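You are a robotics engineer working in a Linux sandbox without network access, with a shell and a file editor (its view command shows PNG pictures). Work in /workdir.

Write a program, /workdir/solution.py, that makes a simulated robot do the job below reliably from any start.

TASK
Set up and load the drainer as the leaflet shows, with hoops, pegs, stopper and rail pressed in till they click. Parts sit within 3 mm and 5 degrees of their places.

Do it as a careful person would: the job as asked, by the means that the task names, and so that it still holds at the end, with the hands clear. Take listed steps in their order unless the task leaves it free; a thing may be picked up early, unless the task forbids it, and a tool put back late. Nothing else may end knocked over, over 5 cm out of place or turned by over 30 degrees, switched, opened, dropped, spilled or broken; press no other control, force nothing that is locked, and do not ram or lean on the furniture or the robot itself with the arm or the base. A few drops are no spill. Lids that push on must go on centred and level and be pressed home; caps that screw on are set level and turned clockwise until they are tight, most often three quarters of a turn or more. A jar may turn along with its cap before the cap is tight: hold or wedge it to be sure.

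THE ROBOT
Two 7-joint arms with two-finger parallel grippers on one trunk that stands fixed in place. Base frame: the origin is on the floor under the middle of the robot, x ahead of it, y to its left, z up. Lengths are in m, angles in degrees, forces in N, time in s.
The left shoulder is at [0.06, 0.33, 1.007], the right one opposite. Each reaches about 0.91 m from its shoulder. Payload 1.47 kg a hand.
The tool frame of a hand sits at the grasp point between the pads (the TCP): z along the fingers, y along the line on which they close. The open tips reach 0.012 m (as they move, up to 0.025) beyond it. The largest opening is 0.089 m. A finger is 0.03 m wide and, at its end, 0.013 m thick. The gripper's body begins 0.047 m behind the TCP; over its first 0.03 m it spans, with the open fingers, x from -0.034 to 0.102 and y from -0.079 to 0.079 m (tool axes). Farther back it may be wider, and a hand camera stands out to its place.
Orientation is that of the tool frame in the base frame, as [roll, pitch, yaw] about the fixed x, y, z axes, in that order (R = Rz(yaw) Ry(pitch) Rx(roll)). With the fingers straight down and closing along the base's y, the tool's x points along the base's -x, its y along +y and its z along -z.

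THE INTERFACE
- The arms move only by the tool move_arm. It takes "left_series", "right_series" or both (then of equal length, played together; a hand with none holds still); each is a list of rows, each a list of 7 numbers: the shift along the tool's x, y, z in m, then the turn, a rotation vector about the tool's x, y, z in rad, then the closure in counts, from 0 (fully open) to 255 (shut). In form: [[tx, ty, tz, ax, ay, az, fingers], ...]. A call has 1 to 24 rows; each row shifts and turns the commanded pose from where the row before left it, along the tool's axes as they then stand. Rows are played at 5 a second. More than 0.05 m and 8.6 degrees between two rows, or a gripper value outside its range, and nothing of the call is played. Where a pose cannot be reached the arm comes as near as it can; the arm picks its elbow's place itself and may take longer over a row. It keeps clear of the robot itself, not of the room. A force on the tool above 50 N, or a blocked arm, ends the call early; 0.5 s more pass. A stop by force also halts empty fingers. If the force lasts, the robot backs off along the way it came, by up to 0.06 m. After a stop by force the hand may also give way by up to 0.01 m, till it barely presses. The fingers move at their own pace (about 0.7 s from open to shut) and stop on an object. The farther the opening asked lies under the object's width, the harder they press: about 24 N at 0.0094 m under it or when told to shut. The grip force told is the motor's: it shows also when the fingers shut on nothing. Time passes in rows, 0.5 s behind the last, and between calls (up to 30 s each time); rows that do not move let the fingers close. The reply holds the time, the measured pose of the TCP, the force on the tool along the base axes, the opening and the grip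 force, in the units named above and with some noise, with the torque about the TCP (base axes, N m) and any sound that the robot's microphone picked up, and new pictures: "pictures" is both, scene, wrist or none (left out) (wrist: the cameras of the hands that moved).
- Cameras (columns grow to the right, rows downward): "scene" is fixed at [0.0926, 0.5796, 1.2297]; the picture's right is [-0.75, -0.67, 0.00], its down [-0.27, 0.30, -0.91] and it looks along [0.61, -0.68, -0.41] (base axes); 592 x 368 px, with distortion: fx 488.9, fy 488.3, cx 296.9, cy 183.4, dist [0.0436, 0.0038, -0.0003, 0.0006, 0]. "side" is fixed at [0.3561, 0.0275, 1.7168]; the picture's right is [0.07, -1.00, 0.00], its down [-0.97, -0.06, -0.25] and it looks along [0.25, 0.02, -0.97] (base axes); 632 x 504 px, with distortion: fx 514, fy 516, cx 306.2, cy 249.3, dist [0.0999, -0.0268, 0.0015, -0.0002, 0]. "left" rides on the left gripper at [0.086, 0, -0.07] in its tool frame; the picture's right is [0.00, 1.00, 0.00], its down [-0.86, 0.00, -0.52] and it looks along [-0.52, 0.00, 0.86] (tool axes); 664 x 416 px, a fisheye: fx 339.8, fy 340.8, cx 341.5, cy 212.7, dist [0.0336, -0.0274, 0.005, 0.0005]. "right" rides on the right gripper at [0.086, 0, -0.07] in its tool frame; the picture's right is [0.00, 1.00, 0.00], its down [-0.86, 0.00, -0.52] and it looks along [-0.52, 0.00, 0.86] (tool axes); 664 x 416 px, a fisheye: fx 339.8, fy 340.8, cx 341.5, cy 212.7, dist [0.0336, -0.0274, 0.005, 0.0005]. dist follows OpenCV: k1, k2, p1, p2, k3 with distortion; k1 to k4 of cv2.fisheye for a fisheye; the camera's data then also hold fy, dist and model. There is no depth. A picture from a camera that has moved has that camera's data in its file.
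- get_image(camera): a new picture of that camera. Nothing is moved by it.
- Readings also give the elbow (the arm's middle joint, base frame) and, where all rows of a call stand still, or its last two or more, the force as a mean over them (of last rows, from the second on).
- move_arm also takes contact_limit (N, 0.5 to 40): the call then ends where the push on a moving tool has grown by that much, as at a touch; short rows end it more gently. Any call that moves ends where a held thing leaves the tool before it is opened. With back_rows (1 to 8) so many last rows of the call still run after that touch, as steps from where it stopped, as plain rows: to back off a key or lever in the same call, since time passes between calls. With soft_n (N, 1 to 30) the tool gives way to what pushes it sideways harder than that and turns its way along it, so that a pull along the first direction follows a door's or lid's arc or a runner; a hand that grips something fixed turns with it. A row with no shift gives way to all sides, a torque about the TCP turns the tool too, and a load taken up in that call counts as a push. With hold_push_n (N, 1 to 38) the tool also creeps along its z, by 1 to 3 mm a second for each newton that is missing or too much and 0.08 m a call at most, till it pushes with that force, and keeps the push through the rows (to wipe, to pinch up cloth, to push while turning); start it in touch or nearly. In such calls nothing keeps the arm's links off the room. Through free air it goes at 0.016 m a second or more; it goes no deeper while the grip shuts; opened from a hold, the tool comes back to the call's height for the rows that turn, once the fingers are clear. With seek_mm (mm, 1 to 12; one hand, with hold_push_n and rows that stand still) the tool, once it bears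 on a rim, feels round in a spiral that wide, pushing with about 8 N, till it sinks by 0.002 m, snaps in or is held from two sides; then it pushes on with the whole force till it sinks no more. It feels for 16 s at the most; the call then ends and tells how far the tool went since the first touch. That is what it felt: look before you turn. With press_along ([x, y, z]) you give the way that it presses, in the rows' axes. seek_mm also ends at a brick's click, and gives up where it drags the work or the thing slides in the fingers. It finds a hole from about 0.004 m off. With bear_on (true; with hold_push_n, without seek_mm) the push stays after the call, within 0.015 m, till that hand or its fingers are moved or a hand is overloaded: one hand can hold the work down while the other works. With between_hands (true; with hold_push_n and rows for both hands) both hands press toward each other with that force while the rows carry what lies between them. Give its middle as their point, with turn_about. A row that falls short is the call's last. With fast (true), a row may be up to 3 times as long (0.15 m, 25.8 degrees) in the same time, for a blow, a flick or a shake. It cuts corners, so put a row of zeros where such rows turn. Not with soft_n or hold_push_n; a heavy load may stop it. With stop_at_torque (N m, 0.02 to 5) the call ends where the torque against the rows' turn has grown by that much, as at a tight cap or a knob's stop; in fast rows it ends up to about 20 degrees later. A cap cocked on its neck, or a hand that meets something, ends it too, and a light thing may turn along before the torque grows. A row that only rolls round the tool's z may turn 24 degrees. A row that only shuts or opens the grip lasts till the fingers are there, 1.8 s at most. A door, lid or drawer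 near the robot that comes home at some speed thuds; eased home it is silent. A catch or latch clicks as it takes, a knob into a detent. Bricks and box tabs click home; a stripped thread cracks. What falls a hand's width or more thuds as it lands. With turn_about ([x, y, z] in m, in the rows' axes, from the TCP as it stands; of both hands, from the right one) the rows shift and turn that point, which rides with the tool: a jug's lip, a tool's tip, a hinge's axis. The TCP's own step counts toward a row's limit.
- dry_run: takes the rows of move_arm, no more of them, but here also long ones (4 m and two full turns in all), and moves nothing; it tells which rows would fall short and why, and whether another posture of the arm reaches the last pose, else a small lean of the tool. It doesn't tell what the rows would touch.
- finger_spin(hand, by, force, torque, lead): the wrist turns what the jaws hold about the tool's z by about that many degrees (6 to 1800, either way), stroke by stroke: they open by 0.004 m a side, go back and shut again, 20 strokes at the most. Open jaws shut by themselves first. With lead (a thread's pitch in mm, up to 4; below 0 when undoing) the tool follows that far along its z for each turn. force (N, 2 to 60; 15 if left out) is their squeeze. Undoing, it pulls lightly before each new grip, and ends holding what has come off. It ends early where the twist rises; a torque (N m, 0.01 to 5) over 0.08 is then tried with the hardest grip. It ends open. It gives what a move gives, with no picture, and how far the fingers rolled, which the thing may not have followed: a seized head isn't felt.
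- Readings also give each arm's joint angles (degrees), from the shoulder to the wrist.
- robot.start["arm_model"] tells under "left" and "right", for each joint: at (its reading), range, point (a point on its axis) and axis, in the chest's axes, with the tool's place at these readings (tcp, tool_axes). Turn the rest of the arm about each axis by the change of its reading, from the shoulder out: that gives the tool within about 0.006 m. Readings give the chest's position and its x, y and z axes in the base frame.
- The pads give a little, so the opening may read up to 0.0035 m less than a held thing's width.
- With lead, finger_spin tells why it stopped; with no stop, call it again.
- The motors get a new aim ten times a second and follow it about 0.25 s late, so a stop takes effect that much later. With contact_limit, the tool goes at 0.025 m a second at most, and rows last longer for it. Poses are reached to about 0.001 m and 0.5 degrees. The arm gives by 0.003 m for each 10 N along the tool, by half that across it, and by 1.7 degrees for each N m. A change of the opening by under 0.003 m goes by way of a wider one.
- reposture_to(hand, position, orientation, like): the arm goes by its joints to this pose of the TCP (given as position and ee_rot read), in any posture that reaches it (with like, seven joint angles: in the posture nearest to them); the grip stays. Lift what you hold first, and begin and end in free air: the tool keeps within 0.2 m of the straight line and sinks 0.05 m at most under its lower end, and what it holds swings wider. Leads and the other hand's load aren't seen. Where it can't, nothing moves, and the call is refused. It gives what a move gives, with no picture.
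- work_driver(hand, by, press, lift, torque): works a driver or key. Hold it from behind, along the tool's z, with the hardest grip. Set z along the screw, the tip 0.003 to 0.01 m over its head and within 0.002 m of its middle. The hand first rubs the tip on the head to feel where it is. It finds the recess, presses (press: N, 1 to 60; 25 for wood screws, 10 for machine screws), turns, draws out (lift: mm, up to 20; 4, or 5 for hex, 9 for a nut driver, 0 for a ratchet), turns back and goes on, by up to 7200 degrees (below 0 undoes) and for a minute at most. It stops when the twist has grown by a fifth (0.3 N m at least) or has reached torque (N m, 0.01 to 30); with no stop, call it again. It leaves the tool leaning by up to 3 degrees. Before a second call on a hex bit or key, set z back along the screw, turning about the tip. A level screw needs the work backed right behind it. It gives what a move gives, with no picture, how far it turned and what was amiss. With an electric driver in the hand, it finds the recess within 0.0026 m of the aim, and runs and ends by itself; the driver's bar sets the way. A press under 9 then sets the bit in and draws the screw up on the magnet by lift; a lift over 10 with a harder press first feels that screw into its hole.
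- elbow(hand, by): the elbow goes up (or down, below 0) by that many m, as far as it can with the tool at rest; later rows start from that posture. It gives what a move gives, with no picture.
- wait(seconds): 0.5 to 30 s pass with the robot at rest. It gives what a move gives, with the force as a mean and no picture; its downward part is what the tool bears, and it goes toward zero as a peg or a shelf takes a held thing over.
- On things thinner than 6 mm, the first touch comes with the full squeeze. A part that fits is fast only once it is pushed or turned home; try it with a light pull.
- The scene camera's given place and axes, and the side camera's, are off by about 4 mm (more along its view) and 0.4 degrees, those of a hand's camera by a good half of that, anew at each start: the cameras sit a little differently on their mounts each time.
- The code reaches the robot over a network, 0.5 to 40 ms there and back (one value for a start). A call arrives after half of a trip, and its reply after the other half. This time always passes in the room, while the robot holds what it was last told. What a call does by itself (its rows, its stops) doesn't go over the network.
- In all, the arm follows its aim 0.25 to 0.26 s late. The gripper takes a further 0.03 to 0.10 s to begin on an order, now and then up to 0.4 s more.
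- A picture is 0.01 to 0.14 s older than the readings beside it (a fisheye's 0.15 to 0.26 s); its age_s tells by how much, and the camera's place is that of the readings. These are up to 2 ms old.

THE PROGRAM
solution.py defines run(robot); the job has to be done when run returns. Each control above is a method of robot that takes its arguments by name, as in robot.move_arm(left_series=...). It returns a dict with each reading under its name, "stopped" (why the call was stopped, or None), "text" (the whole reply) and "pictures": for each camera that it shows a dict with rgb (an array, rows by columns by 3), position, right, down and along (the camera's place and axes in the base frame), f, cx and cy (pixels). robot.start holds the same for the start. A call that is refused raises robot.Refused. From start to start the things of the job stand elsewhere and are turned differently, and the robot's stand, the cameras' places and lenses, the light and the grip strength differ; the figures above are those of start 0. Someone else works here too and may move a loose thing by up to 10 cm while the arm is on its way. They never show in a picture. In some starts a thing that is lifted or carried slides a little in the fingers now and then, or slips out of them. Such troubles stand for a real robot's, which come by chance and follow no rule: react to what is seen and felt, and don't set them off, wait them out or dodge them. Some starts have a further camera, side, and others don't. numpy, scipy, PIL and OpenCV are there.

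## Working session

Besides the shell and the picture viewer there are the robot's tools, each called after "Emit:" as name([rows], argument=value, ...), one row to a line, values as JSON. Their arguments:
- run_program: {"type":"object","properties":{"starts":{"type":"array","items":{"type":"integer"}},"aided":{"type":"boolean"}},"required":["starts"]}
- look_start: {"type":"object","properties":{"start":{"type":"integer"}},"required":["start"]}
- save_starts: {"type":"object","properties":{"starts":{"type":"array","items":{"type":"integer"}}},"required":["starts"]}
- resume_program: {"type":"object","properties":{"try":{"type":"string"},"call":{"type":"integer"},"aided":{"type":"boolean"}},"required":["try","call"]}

Start 0 reads:
time_s: 0.0
left_position: [0.3602, 0.1538, 1.0924]
left_ee_rot: [-180.0, 0.0, 180.0]
left_contact_force: [-0.3, 0.2, 0.4]
left_torque: [0.03, -0.04, 0.0]
left_gripper_width: 0.0888
left_grasp_force: 0.1
left_joint angles: [53.2, -26.5, -17.3, 120.3, -7.7, 85.2, -141.7]
left_elbow: [0.022, 0.4073, 1.2891]
right_position: [0.4213, -0.1916, 1.0847]
right_ee_rot: [180.0, 0.0, -180.0]
right_contact_force: [0.4, -0.2, -0.1]
right_torque: [0.0, 0.01, -0.02]
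right_gripper_width: 0.0891
right_grasp_force: 0.0
right_joint angles: [81.7, -28.9, -46.5, 114.7, -20.6, 86.3, -139.6]
right_elbow: [0.0832, -0.4444, 1.2815]
chest position: [0.0002, -0.0001, 1.0069]
chest axes: [[1.0, 0.0, 0.0], [0.0, 1.0, 0.0], [0.0, 0.0, 1.0]]
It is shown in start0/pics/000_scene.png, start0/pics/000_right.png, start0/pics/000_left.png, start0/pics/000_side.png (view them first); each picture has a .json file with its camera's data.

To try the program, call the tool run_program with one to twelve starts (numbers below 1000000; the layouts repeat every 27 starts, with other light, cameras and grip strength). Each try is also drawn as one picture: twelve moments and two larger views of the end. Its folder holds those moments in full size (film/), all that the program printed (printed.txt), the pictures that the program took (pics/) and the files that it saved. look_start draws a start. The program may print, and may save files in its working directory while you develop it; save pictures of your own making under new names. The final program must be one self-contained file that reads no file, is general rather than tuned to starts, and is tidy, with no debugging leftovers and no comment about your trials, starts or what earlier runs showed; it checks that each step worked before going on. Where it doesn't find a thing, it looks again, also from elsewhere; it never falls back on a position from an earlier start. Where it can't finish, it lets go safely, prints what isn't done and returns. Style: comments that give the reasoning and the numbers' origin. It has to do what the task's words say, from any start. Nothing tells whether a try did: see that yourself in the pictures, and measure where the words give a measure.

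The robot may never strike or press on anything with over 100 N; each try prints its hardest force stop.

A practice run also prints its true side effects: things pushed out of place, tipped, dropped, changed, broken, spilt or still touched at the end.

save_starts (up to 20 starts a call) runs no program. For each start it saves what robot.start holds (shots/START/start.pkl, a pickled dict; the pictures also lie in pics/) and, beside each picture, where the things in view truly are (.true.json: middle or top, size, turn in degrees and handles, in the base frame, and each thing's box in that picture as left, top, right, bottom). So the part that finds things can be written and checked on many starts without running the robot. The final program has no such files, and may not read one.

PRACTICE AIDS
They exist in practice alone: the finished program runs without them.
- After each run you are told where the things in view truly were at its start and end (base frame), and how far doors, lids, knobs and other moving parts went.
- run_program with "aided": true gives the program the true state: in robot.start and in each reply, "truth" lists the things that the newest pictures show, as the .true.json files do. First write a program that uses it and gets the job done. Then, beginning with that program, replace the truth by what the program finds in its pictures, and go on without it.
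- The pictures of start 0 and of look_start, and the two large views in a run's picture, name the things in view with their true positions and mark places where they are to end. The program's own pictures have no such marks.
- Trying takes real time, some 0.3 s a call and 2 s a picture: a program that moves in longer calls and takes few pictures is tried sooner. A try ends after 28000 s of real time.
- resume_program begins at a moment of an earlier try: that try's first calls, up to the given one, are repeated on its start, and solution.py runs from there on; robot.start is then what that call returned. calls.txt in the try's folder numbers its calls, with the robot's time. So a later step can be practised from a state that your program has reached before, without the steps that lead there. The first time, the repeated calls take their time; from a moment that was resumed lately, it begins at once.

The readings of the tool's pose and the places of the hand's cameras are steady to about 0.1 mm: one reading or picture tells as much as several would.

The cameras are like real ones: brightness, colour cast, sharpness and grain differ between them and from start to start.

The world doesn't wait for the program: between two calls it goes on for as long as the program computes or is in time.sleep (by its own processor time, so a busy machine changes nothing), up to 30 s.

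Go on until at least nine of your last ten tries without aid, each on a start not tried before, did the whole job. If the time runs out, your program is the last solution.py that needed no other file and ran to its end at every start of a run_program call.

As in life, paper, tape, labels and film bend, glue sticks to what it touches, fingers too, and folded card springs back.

```bash
cd /workdir; ls -laR . | head -50; nproc; free -g; python3 -V; python3 -c "import cv2, scipy, numpy; print(cv2.__version__, scipy.__version__, numpy.__version__)"; cat start0/pics/*.json
```

```text
.:
total 16
drwxr-xr-x  4 agent agent 4096 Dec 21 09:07 .
drwxr-xr-x 22 root  root  4096 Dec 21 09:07 ..
drwxr-xr-x  2 agent agent 4096 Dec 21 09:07 pics
drwxr-xr-x  3 agent agent 4096 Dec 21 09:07 start0

./pics:
total 8
drwxr-xr-x 2 agent agent 4096 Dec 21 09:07 .
drwxr-xr-x 4 agent agent 4096 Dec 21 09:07 ..

./start0:
total 12
drwxr-xr-x 3 agent agent 4096 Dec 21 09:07 .
drwxr-xr-x 4 agent agent 4096 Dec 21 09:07 ..
drwxr-xr-x 2 agent agent 4096 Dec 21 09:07 pics

./start0/pics:
total 1480
drwxr-xr-x 2 agent agent   4096 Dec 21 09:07 .
drwxr-xr-x 3 agent agent   4096 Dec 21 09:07 ..
-rw-r--r-- 1 agent agent    270 Jan  1  1970 000_left.json
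-rw-r--r-- 1 agent agent 372310 Jan  1  1970 000_left.png
-rw-r--r-- 1 agent agent    271 Jan  1  1970 000_right.json
-rw-r--r-- 1 agent agent 349334 Jan  1  1970 000_right.png
-rw-r--r-- 1 agent agent    276 Jan  1  1970 000_scene.json
-rw-r--r-- 1 agent agent 316377 Jan  1  1970 000_scene.png
-rw-r--r-- 1 agent agent    277 Jan  1  1970 000_side.json
-rw-r--r-- 1 agent agent 443398 Jan  1  1970 000_side.png
2
               total        used        free      shared  buff/cache   available
Mem:               3           0           3           0           0           3
Swap:              0           0           0
Python 3.13.15
4.12.0 1.16.1 2.3.5
{"position": [0.2745, 0.1527, 1.1626], "right": [0.0004, 1.0, 0.0011], "down": [0.8557, -0.0009, 0.5176], "along": [0.5176, 0.0007, -0.8557], "f": 339.8, "cx": 341.5, "cy": 212.7, "fy": 340.8, "dist": [0.0336, -0.0274, 0.005, 0.0005], "model": "fisheye", "age_s": 0.195}{"position": [0.3367, -0.1921, 1.1541], "right": [0.0008, 1.0, 0.0008], "down": [0.8551, -0.0011, 0.5184], "along": [0.5184, 0.0002, -0.8551], "f": 339.8, "cx": 341.5, "cy": 212.7, "fy": 340.8, "dist": [0.0336, -0.0274, 0.005, 0.0005], "model": "fisheye", "age_s": 0.178}{"position": [0.0926, 0.5796, 1.2297], "right": [-0.7454, -0.6666, 0.0], "down": [-0.2727, 0.305, -0.9125], "along": [0.6082, -0.6802, -0.4091], "f": 488.9, "cx": 296.9, "cy": 183.4, "fy": 488.3, "dist": [0.0436, 0.0038, -0.0003, 0.0006, 0], "model": "radial", "age_s": 0.116}{"position": [0.3561, 0.0275, 1.7168], "right": [0.0671, -0.9977, 0.0], "down": [-0.9657, -0.0649, -0.2514], "along": [0.2508, 0.0169, -0.9679], "f": 514.0, "cx": 306.2, "cy": 249.3, "fy": 516.0, "dist": [0.0999, -0.0268, 0.0015, -0.0002, 0], "model": "radial", "age_s": 0.116}
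```

View /workdir/start0/pics/000_scene.png

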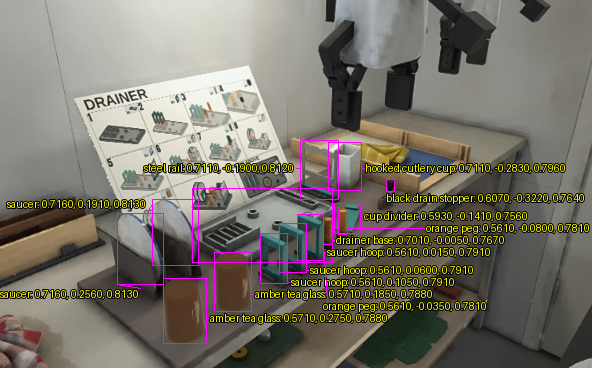

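View /workdir/start0/pics/000_side.png

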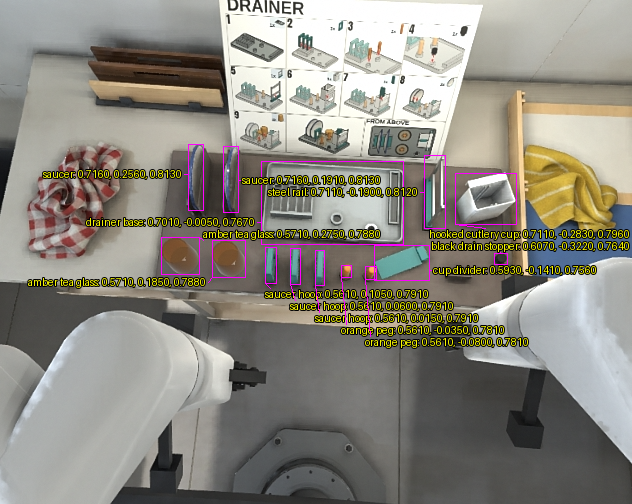

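View /workdir/start0/pics/000_left.png

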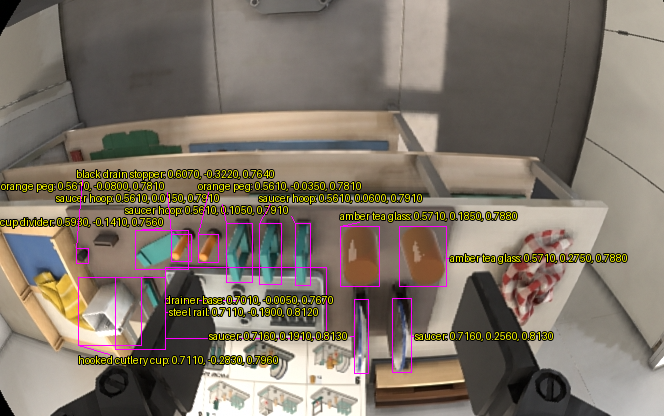

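View /workdir/start0/pics/000_right.png

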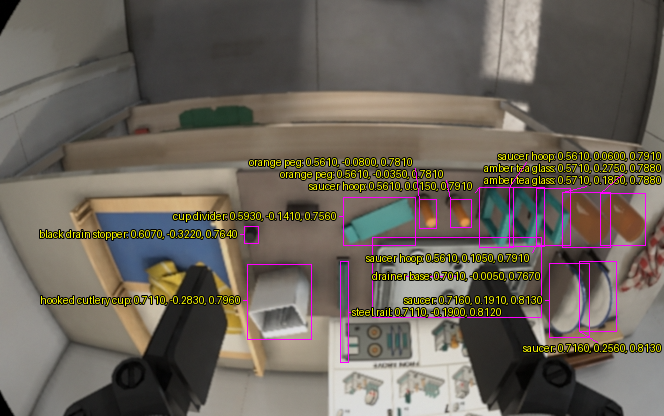

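Emit:
save_starts(starts=[0,1,2,3,4,5,6,7,8,9,10,11,12,13])

```text
shots/0: start.pkl, pics/000_scene.true.json, pics/000_right.true.json, pics/000_left.true.json, pics/000_side.true.json
shots/1: start.pkl, pics/000_scene.true.json, pics/000_right.true.json, pics/000_left.true.json, pics/000_side.true.json
shots/2: start.pkl, pics/000_scene.true.json, pics/000_right.true.json, pics/000_left.true.json, pics/000_side.true.json
shots/3: start.pkl, pics/000_scene.true.json, pics/000_right.true.json, pics/000_left.true.json, pics/000_side.true.json
shots/4: start.pkl, pics/000_scene.true.json, pics/000_right.true.json, pics/000_left.true.json, pics/000_side.true.json
shots/5: start.pkl, pics/000_scene.true.json, pics/000_right.true.json, pics/000_left.true.json, pics/000_side.true.json
shots/6: start.pkl, pics/000_scene.true.json, pics/000_right.true.json, pics/000_left.true.json, pics/000_side.true.json
shots/7: start.pkl, pics/000_scene.true.json, pics/000_right.true.json, pics/000_left.true.json, pics/000_side.true.json
shots/8: start.pkl, pics/000_scene.true.json, pics/000_right.true.json, pics/000_left.true.json, pics/000_side.true.json
shots/9: start.pkl, pics/000_scene.true.json, pics/000_right.true.json, pics/000_left.true.json, pics/000_side.true.json
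shots/10: start.pkl, pics/000_scene.true.json, pics/000_right.true.json, pics/000_left.true.json, pics/000_side.true.json
shots/11: start.pkl, pics/000_scene.true.json, pics/000_right.true.json, pics/000_left.true.json, pics/000_side.true.json
shots/12: start.pkl, pics/000_scene.true.json, pics/000_right.true.json, pics/000_left.true.json, pics/000_side.true.json
shots/13: start.pkl, pics/000_scene.true.json, pics/000_right.true.json, pics/000_left.true.json, pics/000_side.true.json
```

Emit:
save_starts(starts=[14,15,16,17,18,19,20,21,22,23,24,25,26])

```text
shots/14: start.pkl, pics/000_scene.true.json, pics/000_right.true.json, pics/000_left.true.json, pics/000_side.true.json
shots/15: start.pkl, pics/000_scene.true.json, pics/000_right.true.json, pics/000_left.true.json, pics/000_side.true.json
shots/16: start.pkl, pics/000_scene.true.json, pics/000_right.true.json, pics/000_left.true.json, pics/000_side.true.json
shots/17: start.pkl, pics/000_scene.true.json, pics/000_right.true.json, pics/000_left.true.json, pics/000_side.true.json
shots/18: start.pkl, pics/000_scene.true.json, pics/000_right.true.json, pics/000_left.true.json, pics/000_side.true.json
shots/19: start.pkl, pics/000_scene.true.json, pics/000_right.true.json, pics/000_left.true.json, pics/000_side.true.json
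shots/20: start.pkl, pics/000_scene.true.json, pics/000_right.true.json, pics/000_left.true.json, pics/000_side.true.json
shots/21: start.pkl, pics/000_scene.true.json, pics/000_right.true.json, pics/000_left.true.json, pics/000_side.true.json
shots/22: start.pkl, pics/000_scene.true.json, pics/000_right.true.json, pics/000_left.true.json, pics/000_side.true.json
shots/23: start.pkl, pics/000_scene.true.json, pics/000_right.true.json, pics/000_left.true.json, pics/000_side.true.json
shots/24: start.pkl, pics/000_scene.true.json, pics/000_right.true.json, pics/000_left.true.json, pics/000_side.true.json
shots/25: start.pkl, pics/000_scene.true.json, pics/000_right.true.json, pics/000_left.true.json, pics/000_side.true.json
shots/26: start.pkl, pics/000_scene.true.json, pics/000_right.true.json, pics/000_left.true.json, pics/000_side.true.json
```

```bash
cd /workdir; ls -la shots/0 shots/0/pics shots/1/pics; cat shots/0/pics/000_side.true.json; python3 -c "
import pickle
d=pickle.load(open('shots/0/start.pkl','rb'))
for k,v in d.items():
    if k=='pictures':
        for c,p in v.items(): print(c,{a:(b if a!='rgb' else b.shape) for a,b in p.items()})
    else: print(k,':',v)
"
```

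```text
shots/0:
total 3208
drwxr-xr-x  3 agent agent    4096 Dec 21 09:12 .
drwxr-xr-x 29 agent agent    4096 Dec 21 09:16 ..
drwxr-xr-x  2 agent agent    4096 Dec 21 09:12 pics
-rw-r--r--  1 agent agent 3271977 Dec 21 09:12 start.pkl

shots/0/pics:
total 1440
drwxr-xr-x 2 agent agent   4096 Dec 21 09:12 .
drwxr-xr-x 3 agent agent   4096 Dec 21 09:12 ..
-rw-r--r-- 1 agent agent    270 Jan  1  1970 000_left.json
-rw-r--r-- 1 agent agent 356679 Jan  1  1970 000_left.png
-rw-r--r-- 1 agent agent   2447 Jan  1  1970 000_left.true.json
-rw-r--r-- 1 agent agent    271 Jan  1  1970 000_right.json
-rw-r--r-- 1 agent agent 333002 Jan  1  1970 000_right.png
-rw-r--r-- 1 agent agent   2450 Jan  1  1970 000_right.true.json
-rw-r--r-- 1 agent agent    276 Jan  1  1970 000_scene.json
-rw-r--r-- 1 agent agent 300165 Jan  1  1970 000_scene.png
-rw-r--r-- 1 agent agent   2450 Jan  1  1970 000_scene.true.json
-rw-r--r-- 1 agent agent    277 Jan  1  1970 000_side.json
-rw-r--r-- 1 agent agent 431754 Jan  1  1970 000_side.png
-rw-r--r-- 1 agent agent   2450 Jan  1  1970 000_side.true.json

shots/1/pics:
total 1552
drwxr-xr-x 2 agent agent   4096 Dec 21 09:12 .
drwxr-xr-x 3 agent agent   4096 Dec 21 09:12 ..
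-rw-r--r-- 1 agent agent    268 Jan  1  1970 000_left.json
-rw-r--r-- 1 agent agent 351213 Jan  1  1970 000_left.png
-rw-r--r-- 1 agent agent   2625 Jan  1  1970 000_left.true.json
-rw-r--r-- 1 agent agent    271 Jan  1  1970 000_right.json
-rw-r--r-- 1 agent agent 375438 Jan  1  1970 000_right.png
-rw-r--r-- 1 agent agent   2631 Jan  1  1970 000_right.true.json
-rw-r--r-- 1 agent agent    277 Jan  1  1970 000_scene.json
-rw-r--r-- 1 agent agent 328511 Jan  1  1970 000_scene.png
-rw-r--r-- 1 agent agent   2631 Jan  1  1970 000_scene.true.json
-rw-r--r-- 1 agent agent    277 Jan  1  1970 000_side.json
-rw-r--r-- 1 agent agent 487229 Jan  1  1970 000_side.png
-rw-r--r-- 1 agent agent   2631 Jan  1  1970 000_side.true.json
{"time_s": 0.0, "things": [{"name": "drainer base", "centre": [0.701, -0.005, 0.767], "size": [0.27, 0.15, 0.03], "yaw": -90.0, "tilt": 0, "foot_top_z": [0.752, 0.782], "box": [261, 161, 403, 244]}, {"name": "hooked cutlery cup", "centre": [0.711, -0.283, 0.796], "size": [0.057, 0.074, 0.088], "yaw": 17.0, "tilt": 0, "foot_top_z": [0.752, 0.839], "box": [455, 173, 516, 224]}, {"name": "cup divider", "centre": [0.593, -0.141, 0.756], "size": [0.037, 0.012, 0.099], "yaw": 25.0, "tilt": 87, "foot_top_z": [0.747, 0.765], "box": [374, 245, 429, 280]}, {"name": "saucer", "centre": [0.716, 0.191, 0.813], "size": [0.12, 0.12, 0.014], "yaw": -90.0, "tilt": 89, "foot_top_z": [0.753, 0.873], "box": [223, 146, 238, 212]}, {"name": "saucer", "centre": [0.716, 0.256, 0.813], "size": [0.12, 0.12, 0.014], "yaw": -90.0, "tilt": 89, "foot_top_z": [0.753, 0.873], "box": [188, 144, 203, 210]}, {"name": "amber tea glass", "centre": [0.571, 0.185, 0.788], "size": [0.056, 0.055, 0.072], "yaw": -90.0, "tilt": 180, "foot_top_z": [0.752, 0.824], "box": [212, 240, 245, 277]}, {"name":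 "amber tea glass", "centre": [0.571, 0.275, 0.788], "size": [0.056, 0.055, 0.072], "yaw": -90.0, "tilt": 180, "foot_top_z": [0.752, 0.824], "box": [161, 237, 199, 274]}, {"name": "saucer hoop", "centre": [0.561, 0.105, 0.791], "size": [0.012, 0.05, 0.078], "yaw": -90.0, "tilt": 0, "foot_top_z": [0.752, 0.83], "box": [265, 247, 276, 283]}, {"name": "saucer hoop", "centre": [0.561, 0.06, 0.791], "size": [0.012, 0.05, 0.078], "yaw": -90.0, "tilt": 0, "foot_top_z": [0.752, 0.83], "box": [290, 248, 300, 284]}, {"name": "saucer hoop", "centre": [0.561, 0.015, 0.791], "size": [0.012, 0.05, 0.078], "yaw": -90.0, "tilt": 0, "foot_top_z": [0.752, 0.83], "box": [315, 250, 324, 285]}, {"name": "orange peg", "centre": [0.561, -0.035, 0.781], "size": [0.014, 0.014, 0.058], "yaw": -90.0, "tilt": 0, "foot_top_z": [0.752, 0.81], "box": [341, 265, 351, 277]}, {"name": "orange peg", "centre": [0.561, -0.08, 0.781], "size": [0.014, 0.014, 0.058], "yaw": -90.0, "tilt": 0, "foot_top_z": [0.752, 0.81], "box": [365, 266, 376, 279]}, {"name": "black drain stopper", "centre": [0.607, -0.322, 0.764], "size": [0.018, 0.018, 0.024], "yaw": 60.0, "tilt": 0, "foot_top_z": [0.752, 0.776], "box": [494, 253, 507, 264]}, {"name": "steel rail", "centre": [0.711, -0.19, 0.812], "size": [0.012, 0.1, 0.12], "yaw": -90.0, "tilt": 0, "foot_top_z": [0.752, 0.872], "box": [424, 155, 445, 228]}]}stopped : None
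text : time_s: 0.0
left_position: [0.3602, 0.1538, 1.0924]
left_ee_rot: [-180.0, 0.0, 180.0]
left_contact_force: [-0.3, 0.2, 0.4]
left_torque: [0.03, -0.04, 0.0]
left_gripper_width: 0.0888
left_grasp_force: 0.1
left_joint angles: [53.2, -26.5, -17.3, 120.3, -7.7, 85.2, -141.7]
left_elbow: [0.022, 0.4073, 1.2891]
right_position: [0.4213, -0.1916, 1.0847]
right_ee_rot: [180.0, 0.0, -180.0]
right_contact_force: [0.4, -0.2, -0.1]
right_torque: [0.0, 0.01, -0.02]
right_gripper_width: 0.0891
right_grasp_force: 0.0
right_joint angles: [81.7, -28.9, -46.5, 114.7, -20.6, 86.3, -139.6]
right_elbow: [0.0832, -0.4444, 1.2815]
chest position: [0.0002, -0.0001, 1.0069]
chest axes: [[1.0, 0.0, 0.0], [0.0, 1.0, 0.0], [0.0, 0.0, 1.0]]
time_s : 0.0
left_position : [0.3602, 0.1538, 1.0924]
left_ee_rot : [-180.0, 0.0, 180.0]
left_contact_force : [-0.3, 0.2, 0.4]
left_torque : [0.03, -0.04, 0.0]
left_gripper_width : 0.0888
left_grasp_force : 0.1
left_joint angles : [53.2, -26.5, -17.3, 120.3, -7.7, 85.2, -141.7]
left_elbow : [0.022, 0.4073, 1.2891]
right_position : [0.4213, -0.1916, 1.0847]
right_ee_rot : [180.0, 0.0, -180.0]
right_contact_force : [0.4, -0.2, -0.1]
right_torque : [0.0, 0.01, -0.02]
right_gripper_width : 0.0891
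right_grasp_force : 0.0
right_joint angles : [81.7, -28.9, -46.5, 114.7, -20.6, 86.3, -139.6]
right_elbow : [0.0832, -0.4444, 1.2815]
chest position : [0.0002, -0.0001, 1.0069]
chest axes : [[1.0, 0.0, 0.0], [0.0, 1.0, 0.0], [0.0, 0.0, 1.0]]
scene {'position': array([0.0926, 0.5796, 1.2297]), 'right': array([-0.7454, -0.6666,  0.    ]), 'down': array([-0.2727,  0.305 , -0.9125]), 'along': array([ 0.6082, -0.6802, -0.4091]), 'f': 488.9, 'cx': 296.9, 'cy': 183.4, 'fy': 488.3, 'dist': array([ 0.0436,  0.0038, -0.0003,  0.0006,  0.    ]), 'model': 'radial', 'age_s': 0.116, 'rgb': (368, 592, 3)}
right {'position': array([ 0.3367, -0.1921,  1.1541]), 'right': array([8.e-04, 1.e+00, 8.e-04]), 'down': array([ 0.8551, -0.0011,  0.5184]), 'along': array([ 5.184e-01,  2.000e-04, -8.551e-01]), 'f': 339.8, 'cx': 341.5, 'cy': 212.7, 'fy': 340.8, 'dist': array([ 0.0336, -0.0274,  0.005 ,  0.0005]), 'model': 'fisheye', 'age_s': 0.178, 'rgb': (416, 664, 3)}
left {'position': array([0.2745, 0.1527, 1.1626]), 'right': array([4.0e-04, 1.0e+00, 1.1e-03]), 'down': array([ 0.8557, -0.0009,  0.5176]), 'along': array([ 5.176e-01,  7.000e-04, -8.557e-01]), 'f': 339.8, 'cx': 341.5, 'cy': 212.7, 'fy': 340.8, 'dist': array([ 0.0336, -0.0274,  0.005 ,  0.0005]), 'model': 'fisheye', 'age_s': 0.195, 'rgb': (416, 664, 3)}
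side {'position': array([0.3561, 0.0275, 1.7168]), 'right': array([ 0.0671, -0.9977,  0.    ]), 'down': array([-0.9657, -0.0649, -0.2514]), 'along': array([ 0.2508,  0.0169, -0.9679]), 'f': 514.0, 'cx': 306.2, 'cy': 249.3, 'fy': 516.0, 'dist': array([ 0.0999, -0.0268,  0.0015, -0.0002,  0.    ]), 'model': 'radial', 'age_s': 0.116, 'rgb': (504, 632, 3)}
arm_model : {'left': {'at': [53.19, -26.54, -17.31, 120.33, -7.67, 85.21, -141.74], 'range': [[-175.0, 175.0], [-116.0, 118.0], [-175.0, 175.0], [-3.0, 181.0], [-175.0, 175.0], [-95.0, 178.0], [-175.0, 175.0]], 'point': [[0.06, 0.33, 0.0], [0.06, 0.33, 0.0], [-0.0184, 0.4348, 0.2621], [0.0209, 0.4083, 0.2845], [0.3004, 0.2011, 0.3325], [0.3004, 0.2011, 0.3325], [0.36, 0.154, 0.2354]], 'axis': [[0.0, 0.0, -1.0], [0.8006, 0.5991, 0.0], [0.2677, -0.3578, -0.8946], [0.6049, 0.7851, -0.1329], [-0.7825, 0.617, 0.0835], [0.6192, 0.7852, 0.0], [0.0001, 0.0, 1.0]], 'slides': [False, False, False, False, False, False, False], 'tcp': [0.36, 0.154, 0.0856], 'tool_axes': [[-1.0, -0.0001, 0.0001], [-0.0001, 1.0, 0.0], [-0.0001, 0.0, -1.0]]}, 'right': {'at': [81.68, -28.93, -46.49, 114.75, -20.62, 86.31, -139.59], 'range': [[-175.0, 175.0], [-116.0, 118.0], [-175.0, 175.0], [-3.0, 181.0], [-175.0, 175.0], [-95.0, 178.0], [-175.0, 175.0]], 'point': [[0.06, -0.33, 0.0], [0.06, -0.33, 0.0], [0.0395, -0.4702, 0.2564], [0.0817, -0.4445, 0.2739], [0.3633, -0.2407, 0.3244], [0.3633, -0.2407, 0.3244], [0.4212, -0.1915, 0.2275]], 'axis': [[0.0, 0.0, 1.0], [-0.9895, 0.1446, 0.0], [-0.07, -0.4787, 0.8752], [-0.5895, 0.7276, 0.3508], [0.7601, 0.6466, -0.0639], [-0.648, 0.7617, -0.0006], [0.0007, -0.0001, -1.0]], 'slides': [False, False, False, False, False, False, False], 'tcp': [0.4213, -0.1915, 0.0777], 'tool_axes': [[-1.0, 0.0003, -0.0007], [0.0003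, 1.0, -0.0001], [0.0007, -0.0001, -1.0]]}}
```

```bash
cd /workdir; python3 -c "
import pickle,json
import numpy as np
for s in range(27):
    d=pickle.load(open(f'shots/{s}/start.pkl','rb'))
    print('==',s,[ (k,v['rgb'].shape[:2],v['f']) for k,v in d.items() if isinstance(v,dict) and 'rgb' in v], d['chest position'], d['left_position'], d['right_position'], d['left_ee_rot'],d['right_ee_rot'])
    print('   scene',d['scene']['position'],d['scene']['along'],'side',d['side']['position'] if 'side' in d else None, d['side']['along'] if 'side' in d else None)
    t=json.load(open(f'shots/{s}/pics/000_side.true.json'))
    if s<6:
      for th in t['things']:
        print('   ',th['name'],th['centre'],th['size'],th['yaw'],th['tilt'],th['foot_top_z'])
" 2>&1 | head -200
```

```text
Traceback (most recent call last):
  File "<string>", line 7, in <module>
    print('   scene',d['scene']['position'],d['scene']['along'],'side',d['side']['position'] if 'side' in d else None, d['side']['along'] if 'side' in d else None)
                     ~^^^^^^^^^
KeyError: 'scene'
== 0 [] [0.0002, -0.0001, 1.0069] [0.3602, 0.1538, 1.0924] [0.4213, -0.1916, 1.0847] [-180.0, 0.0, 180.0] [180.0, 0.0, -180.0]
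```

```bash
cd /workdir; python3 -c "
import pickle,json
import numpy as np
for s in range(27):
    d=pickle.load(open(f'shots/{s}/start.pkl','rb'))
    P=d['pictures']
    print('==',s,[ (k,v['rgb'].shape[:2],v['f']) for k,v in P.items()], d['chest position'], d['left_position'], d['right_position'], d['left_ee_rot'],d['right_ee_rot'])
    print('   scene',P['scene']['position'],P['scene']['along'],'side',P['side']['position'] if 'side' in P else None, P['side']['along'] if 'side' in P else None)
    t=json.load(open(f'shots/{s}/pics/000_side.true.json'))
    if s<6:
      for th in t['things']:
        print('   ',th['name'],th['centre'],th['size'],th['yaw'],th['tilt'],th['foot_top_z'])
" 2>&1 | head -200
```

```text
Traceback (most recent call last):
  File "<string>", line 12, in <module>
    print('   ',th['name'],th['centre'],th['size'],th['yaw'],th['tilt'],th['foot_top_z'])
                                        ~~^^^^^^^^
KeyError: 'size'
== 0 [('scene', (368, 592), 488.9), ('right', (416, 664), 339.8), ('left', (416, 664), 339.8), ('side', (504, 632), 514.0)] [0.0002, -0.0001, 1.0069] [0.3602, 0.1538, 1.0924] [0.4213, -0.1916, 1.0847] [-180.0, 0.0, 180.0] [180.0, 0.0, -180.0]
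   scene [0.0926 0.5796 1.2297] [ 0.6082 -0.6802 -0.4091] side [0.3561 0.0275 1.7168] [ 0.2508  0.0169 -0.9679]
    drainer base [0.701, -0.005, 0.767] [0.27, 0.15, 0.03] -90.0 0 [0.752, 0.782]
    hooked cutlery cup [0.711, -0.283, 0.796] [0.057, 0.074, 0.088] 17.0 0 [0.752, 0.839]
    cup divider [0.593, -0.141, 0.756] [0.037, 0.012, 0.099] 25.0 87 [0.747, 0.765]
    saucer [0.716, 0.191, 0.813] [0.12, 0.12, 0.014] -90.0 89 [0.753, 0.873]
    saucer [0.716, 0.256, 0.813] [0.12, 0.12, 0.014] -90.0 89 [0.753, 0.873]
    amber tea glass [0.571, 0.185, 0.788] [0.056, 0.055, 0.072] -90.0 180 [0.752, 0.824]
    amber tea glass [0.571, 0.275, 0.788] [0.056, 0.055, 0.072] -90.0 180 [0.752, 0.824]
    saucer hoop [0.561, 0.105, 0.791] [0.012, 0.05, 0.078] -90.0 0 [0.752, 0.83]
    saucer hoop [0.561, 0.06, 0.791] [0.012, 0.05, 0.078] -90.0 0 [0.752, 0.83]
    saucer hoop [0.561, 0.015, 0.791] [0.012, 0.05, 0.078] -90.0 0 [0.752, 0.83]
    orange peg [0.561, -0.035, 0.781] [0.014, 0.014, 0.058] -90.0 0 [0.752, 0.81]
    orange peg [0.561, -0.08, 0.781] [0.014, 0.014, 0.058] -90.0 0 [0.752, 0.81]
    black drain stopper [0.607, -0.322, 0.764] [0.018, 0.018, 0.024] 60.0 0 [0.752, 0.776]
    steel rail [0.711, -0.19, 0.812] [0.012, 0.1, 0.12] -90.0 0 [0.752, 0.872]
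== 1 [('scene', (368, 592), 488.9), ('right', (416, 664), 339.8), ('left', (416, 664), 339.8), ('side', (504, 632), 490.5)] [-0.0, 0.0001, 1.007] [0.3762, 0.1088, 1.0967] [0.395, -0.2412, 1.0653] [-180.0, 0.0, 180.0] [-180.0, 0.0, -180.0]
   scene [ 0.0837 -0.7319  1.1751] [ 0.6085  0.7193 -0.3351] side [0.3936 0.1018 1.6983] [ 0.2798 -0.2418 -0.9291]
    drainer base [0.701, -0.105, 0.767] [0.27, 0.15, 0.03] -90.0 0 [0.752, 0.782]
    hooked cutlery cup [0.745, -0.389, 0.796] [0.057, 0.074, 0.088] 143.0 0 [0.752, 0.839]
    cup divider [0.566, -0.303, 0.756] [0.037, 0.012, 0.099] 86.0 87 [0.747, 0.765]
    saucer [0.716, 0.091, 0.813] [0.12, 0.12, 0.014] -90.0 89 [0.753, 0.873]
    saucer [0.716, 0.156, 0.813] [0.12, 0.12, 0.014] -90.0 89 [0.753, 0.873]
    amber tea glass [0.571, 0.085, 0.788] [0.056, 0.055, 0.072] -90.0 180 [0.752, 0.824]
    amber tea glass [0.571, 0.175, 0.788] [0.056, 0.055, 0.072] -90.0 180 [0.752, 0.824]
    saucer hoop [0.561, 0.005, 0.791] [0.012, 0.05, 0.078] -90.0 0 [0.752, 0.83]
    saucer hoop [0.561, -0.04, 0.791] [0.012, 0.05, 0.078] -90.0 0 [0.752, 0.83]
    saucer hoop [0.561, -0.085, 0.791] [0.012, 0.05, 0.078] -90.0 0 [0.752, 0.83]
    orange peg [0.561, -0.135, 0.781] [0.014, 0.014, 0.058] -90.0 0 [0.752, 0.81]
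    orange peg [0.561, -0.18, 0.781] [0.014, 0.014, 0.058] -90.0 0 [0.752, 0.81]
    black drain stopper [0.615, -0.371, 0.764] [0.018, 0.018, 0.024] 114.0 0 [0.752, 0.776]
    steel rail [0.711, -0.29, 0.812] [0.012, 0.1, 0.12] -90.0 0 [0.752, 0.872]
    brown parts board [0.656, -0.105, 0.778] [0.66, 0.28, 0.077] -90.0 0 [0.74, 0.817]
== 2 [('scene', (368, 592), 488.9), ('right', (416, 664), 339.8), ('left', (416, 664), 339.8), ('side', (504, 632), 673.8)] [0.0, -0.0, 1.0068] [0.342, 0.6145, 1.0258] [0.4344, -0.1594, 1.0359] [-180.0, 0.0, -180.0] [180.0, 0.0, 180.0]
   scene [-0.0753  0.8446  1.158 ] [ 0.6601 -0.7129 -0.2367] side [0.1785 0.3644 2.1613] [ 0.327  -0.2024 -0.9231]
    drainer base [0.701, 0.045, 0.767] [0.27, 0.15, 0.03] -90.0 0 [0.752, 0.782]
    hooked cutlery cup [0.686, -0.226, 0.796] [0.057, 0.074, 0.088] 32.0 0 [0.752, 0.839]
    cup divider [0.597, -0.166, 0.756] [0.037, 0.012, 0.099] -177.0 87 [0.747, 0.765]
    saucer [0.716, 0.241, 0.813] [0.12, 0.12, 0.014] -90.0 89 [0.753, 0.873]
    saucer [0.716, 0.306, 0.813] [0.12, 0.12, 0.014] -89.0 89 [0.753, 0.873]
    amber tea glass [0.571, 0.235, 0.788] [0.056, 0.055, 0.072] -90.0 180 [0.752, 0.824]
    amber tea glass [0.571, 0.325, 0.788] [0.056, 0.055, 0.072] -90.0 180 [0.752, 0.824]
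    saucer hoop [0.561, 0.155, 0.791] [0.012, 0.05, 0.078] -90.0 0 [0.752, 0.83]
    saucer hoop [0.561, 0.11, 0.791] [0.012, 0.05, 0.078] -90.0 0 [0.752, 0.83]
    saucer hoop [0.561, 0.065, 0.791] [0.012, 0.05, 0.078] -90.0 0 [0.752, 0.83]
    orange peg [0.561, 0.015, 0.781] [0.014, 0.014, 0.058] -90.0 0 [0.752, 0.81]
    orange peg [0.561, -0.03, 0.781] [0.014, 0.014, 0.058] -90.0 0 [0.752, 0.81]
    black drain stopper [0.635, 0.203, 0.764] [0.018, 0.018, 0.024] -173.0 0 [0.752, 0.776]
    steel rail [0.711, -0.14, 0.812] [0.012, 0.1, 0.12] -90.0 0 [0.752, 0.872]
    brown parts board [0.656, 0.045, 0.778] [0.66, 0.28, 0.077] -90.0 0 [0.74, 0.817]
```

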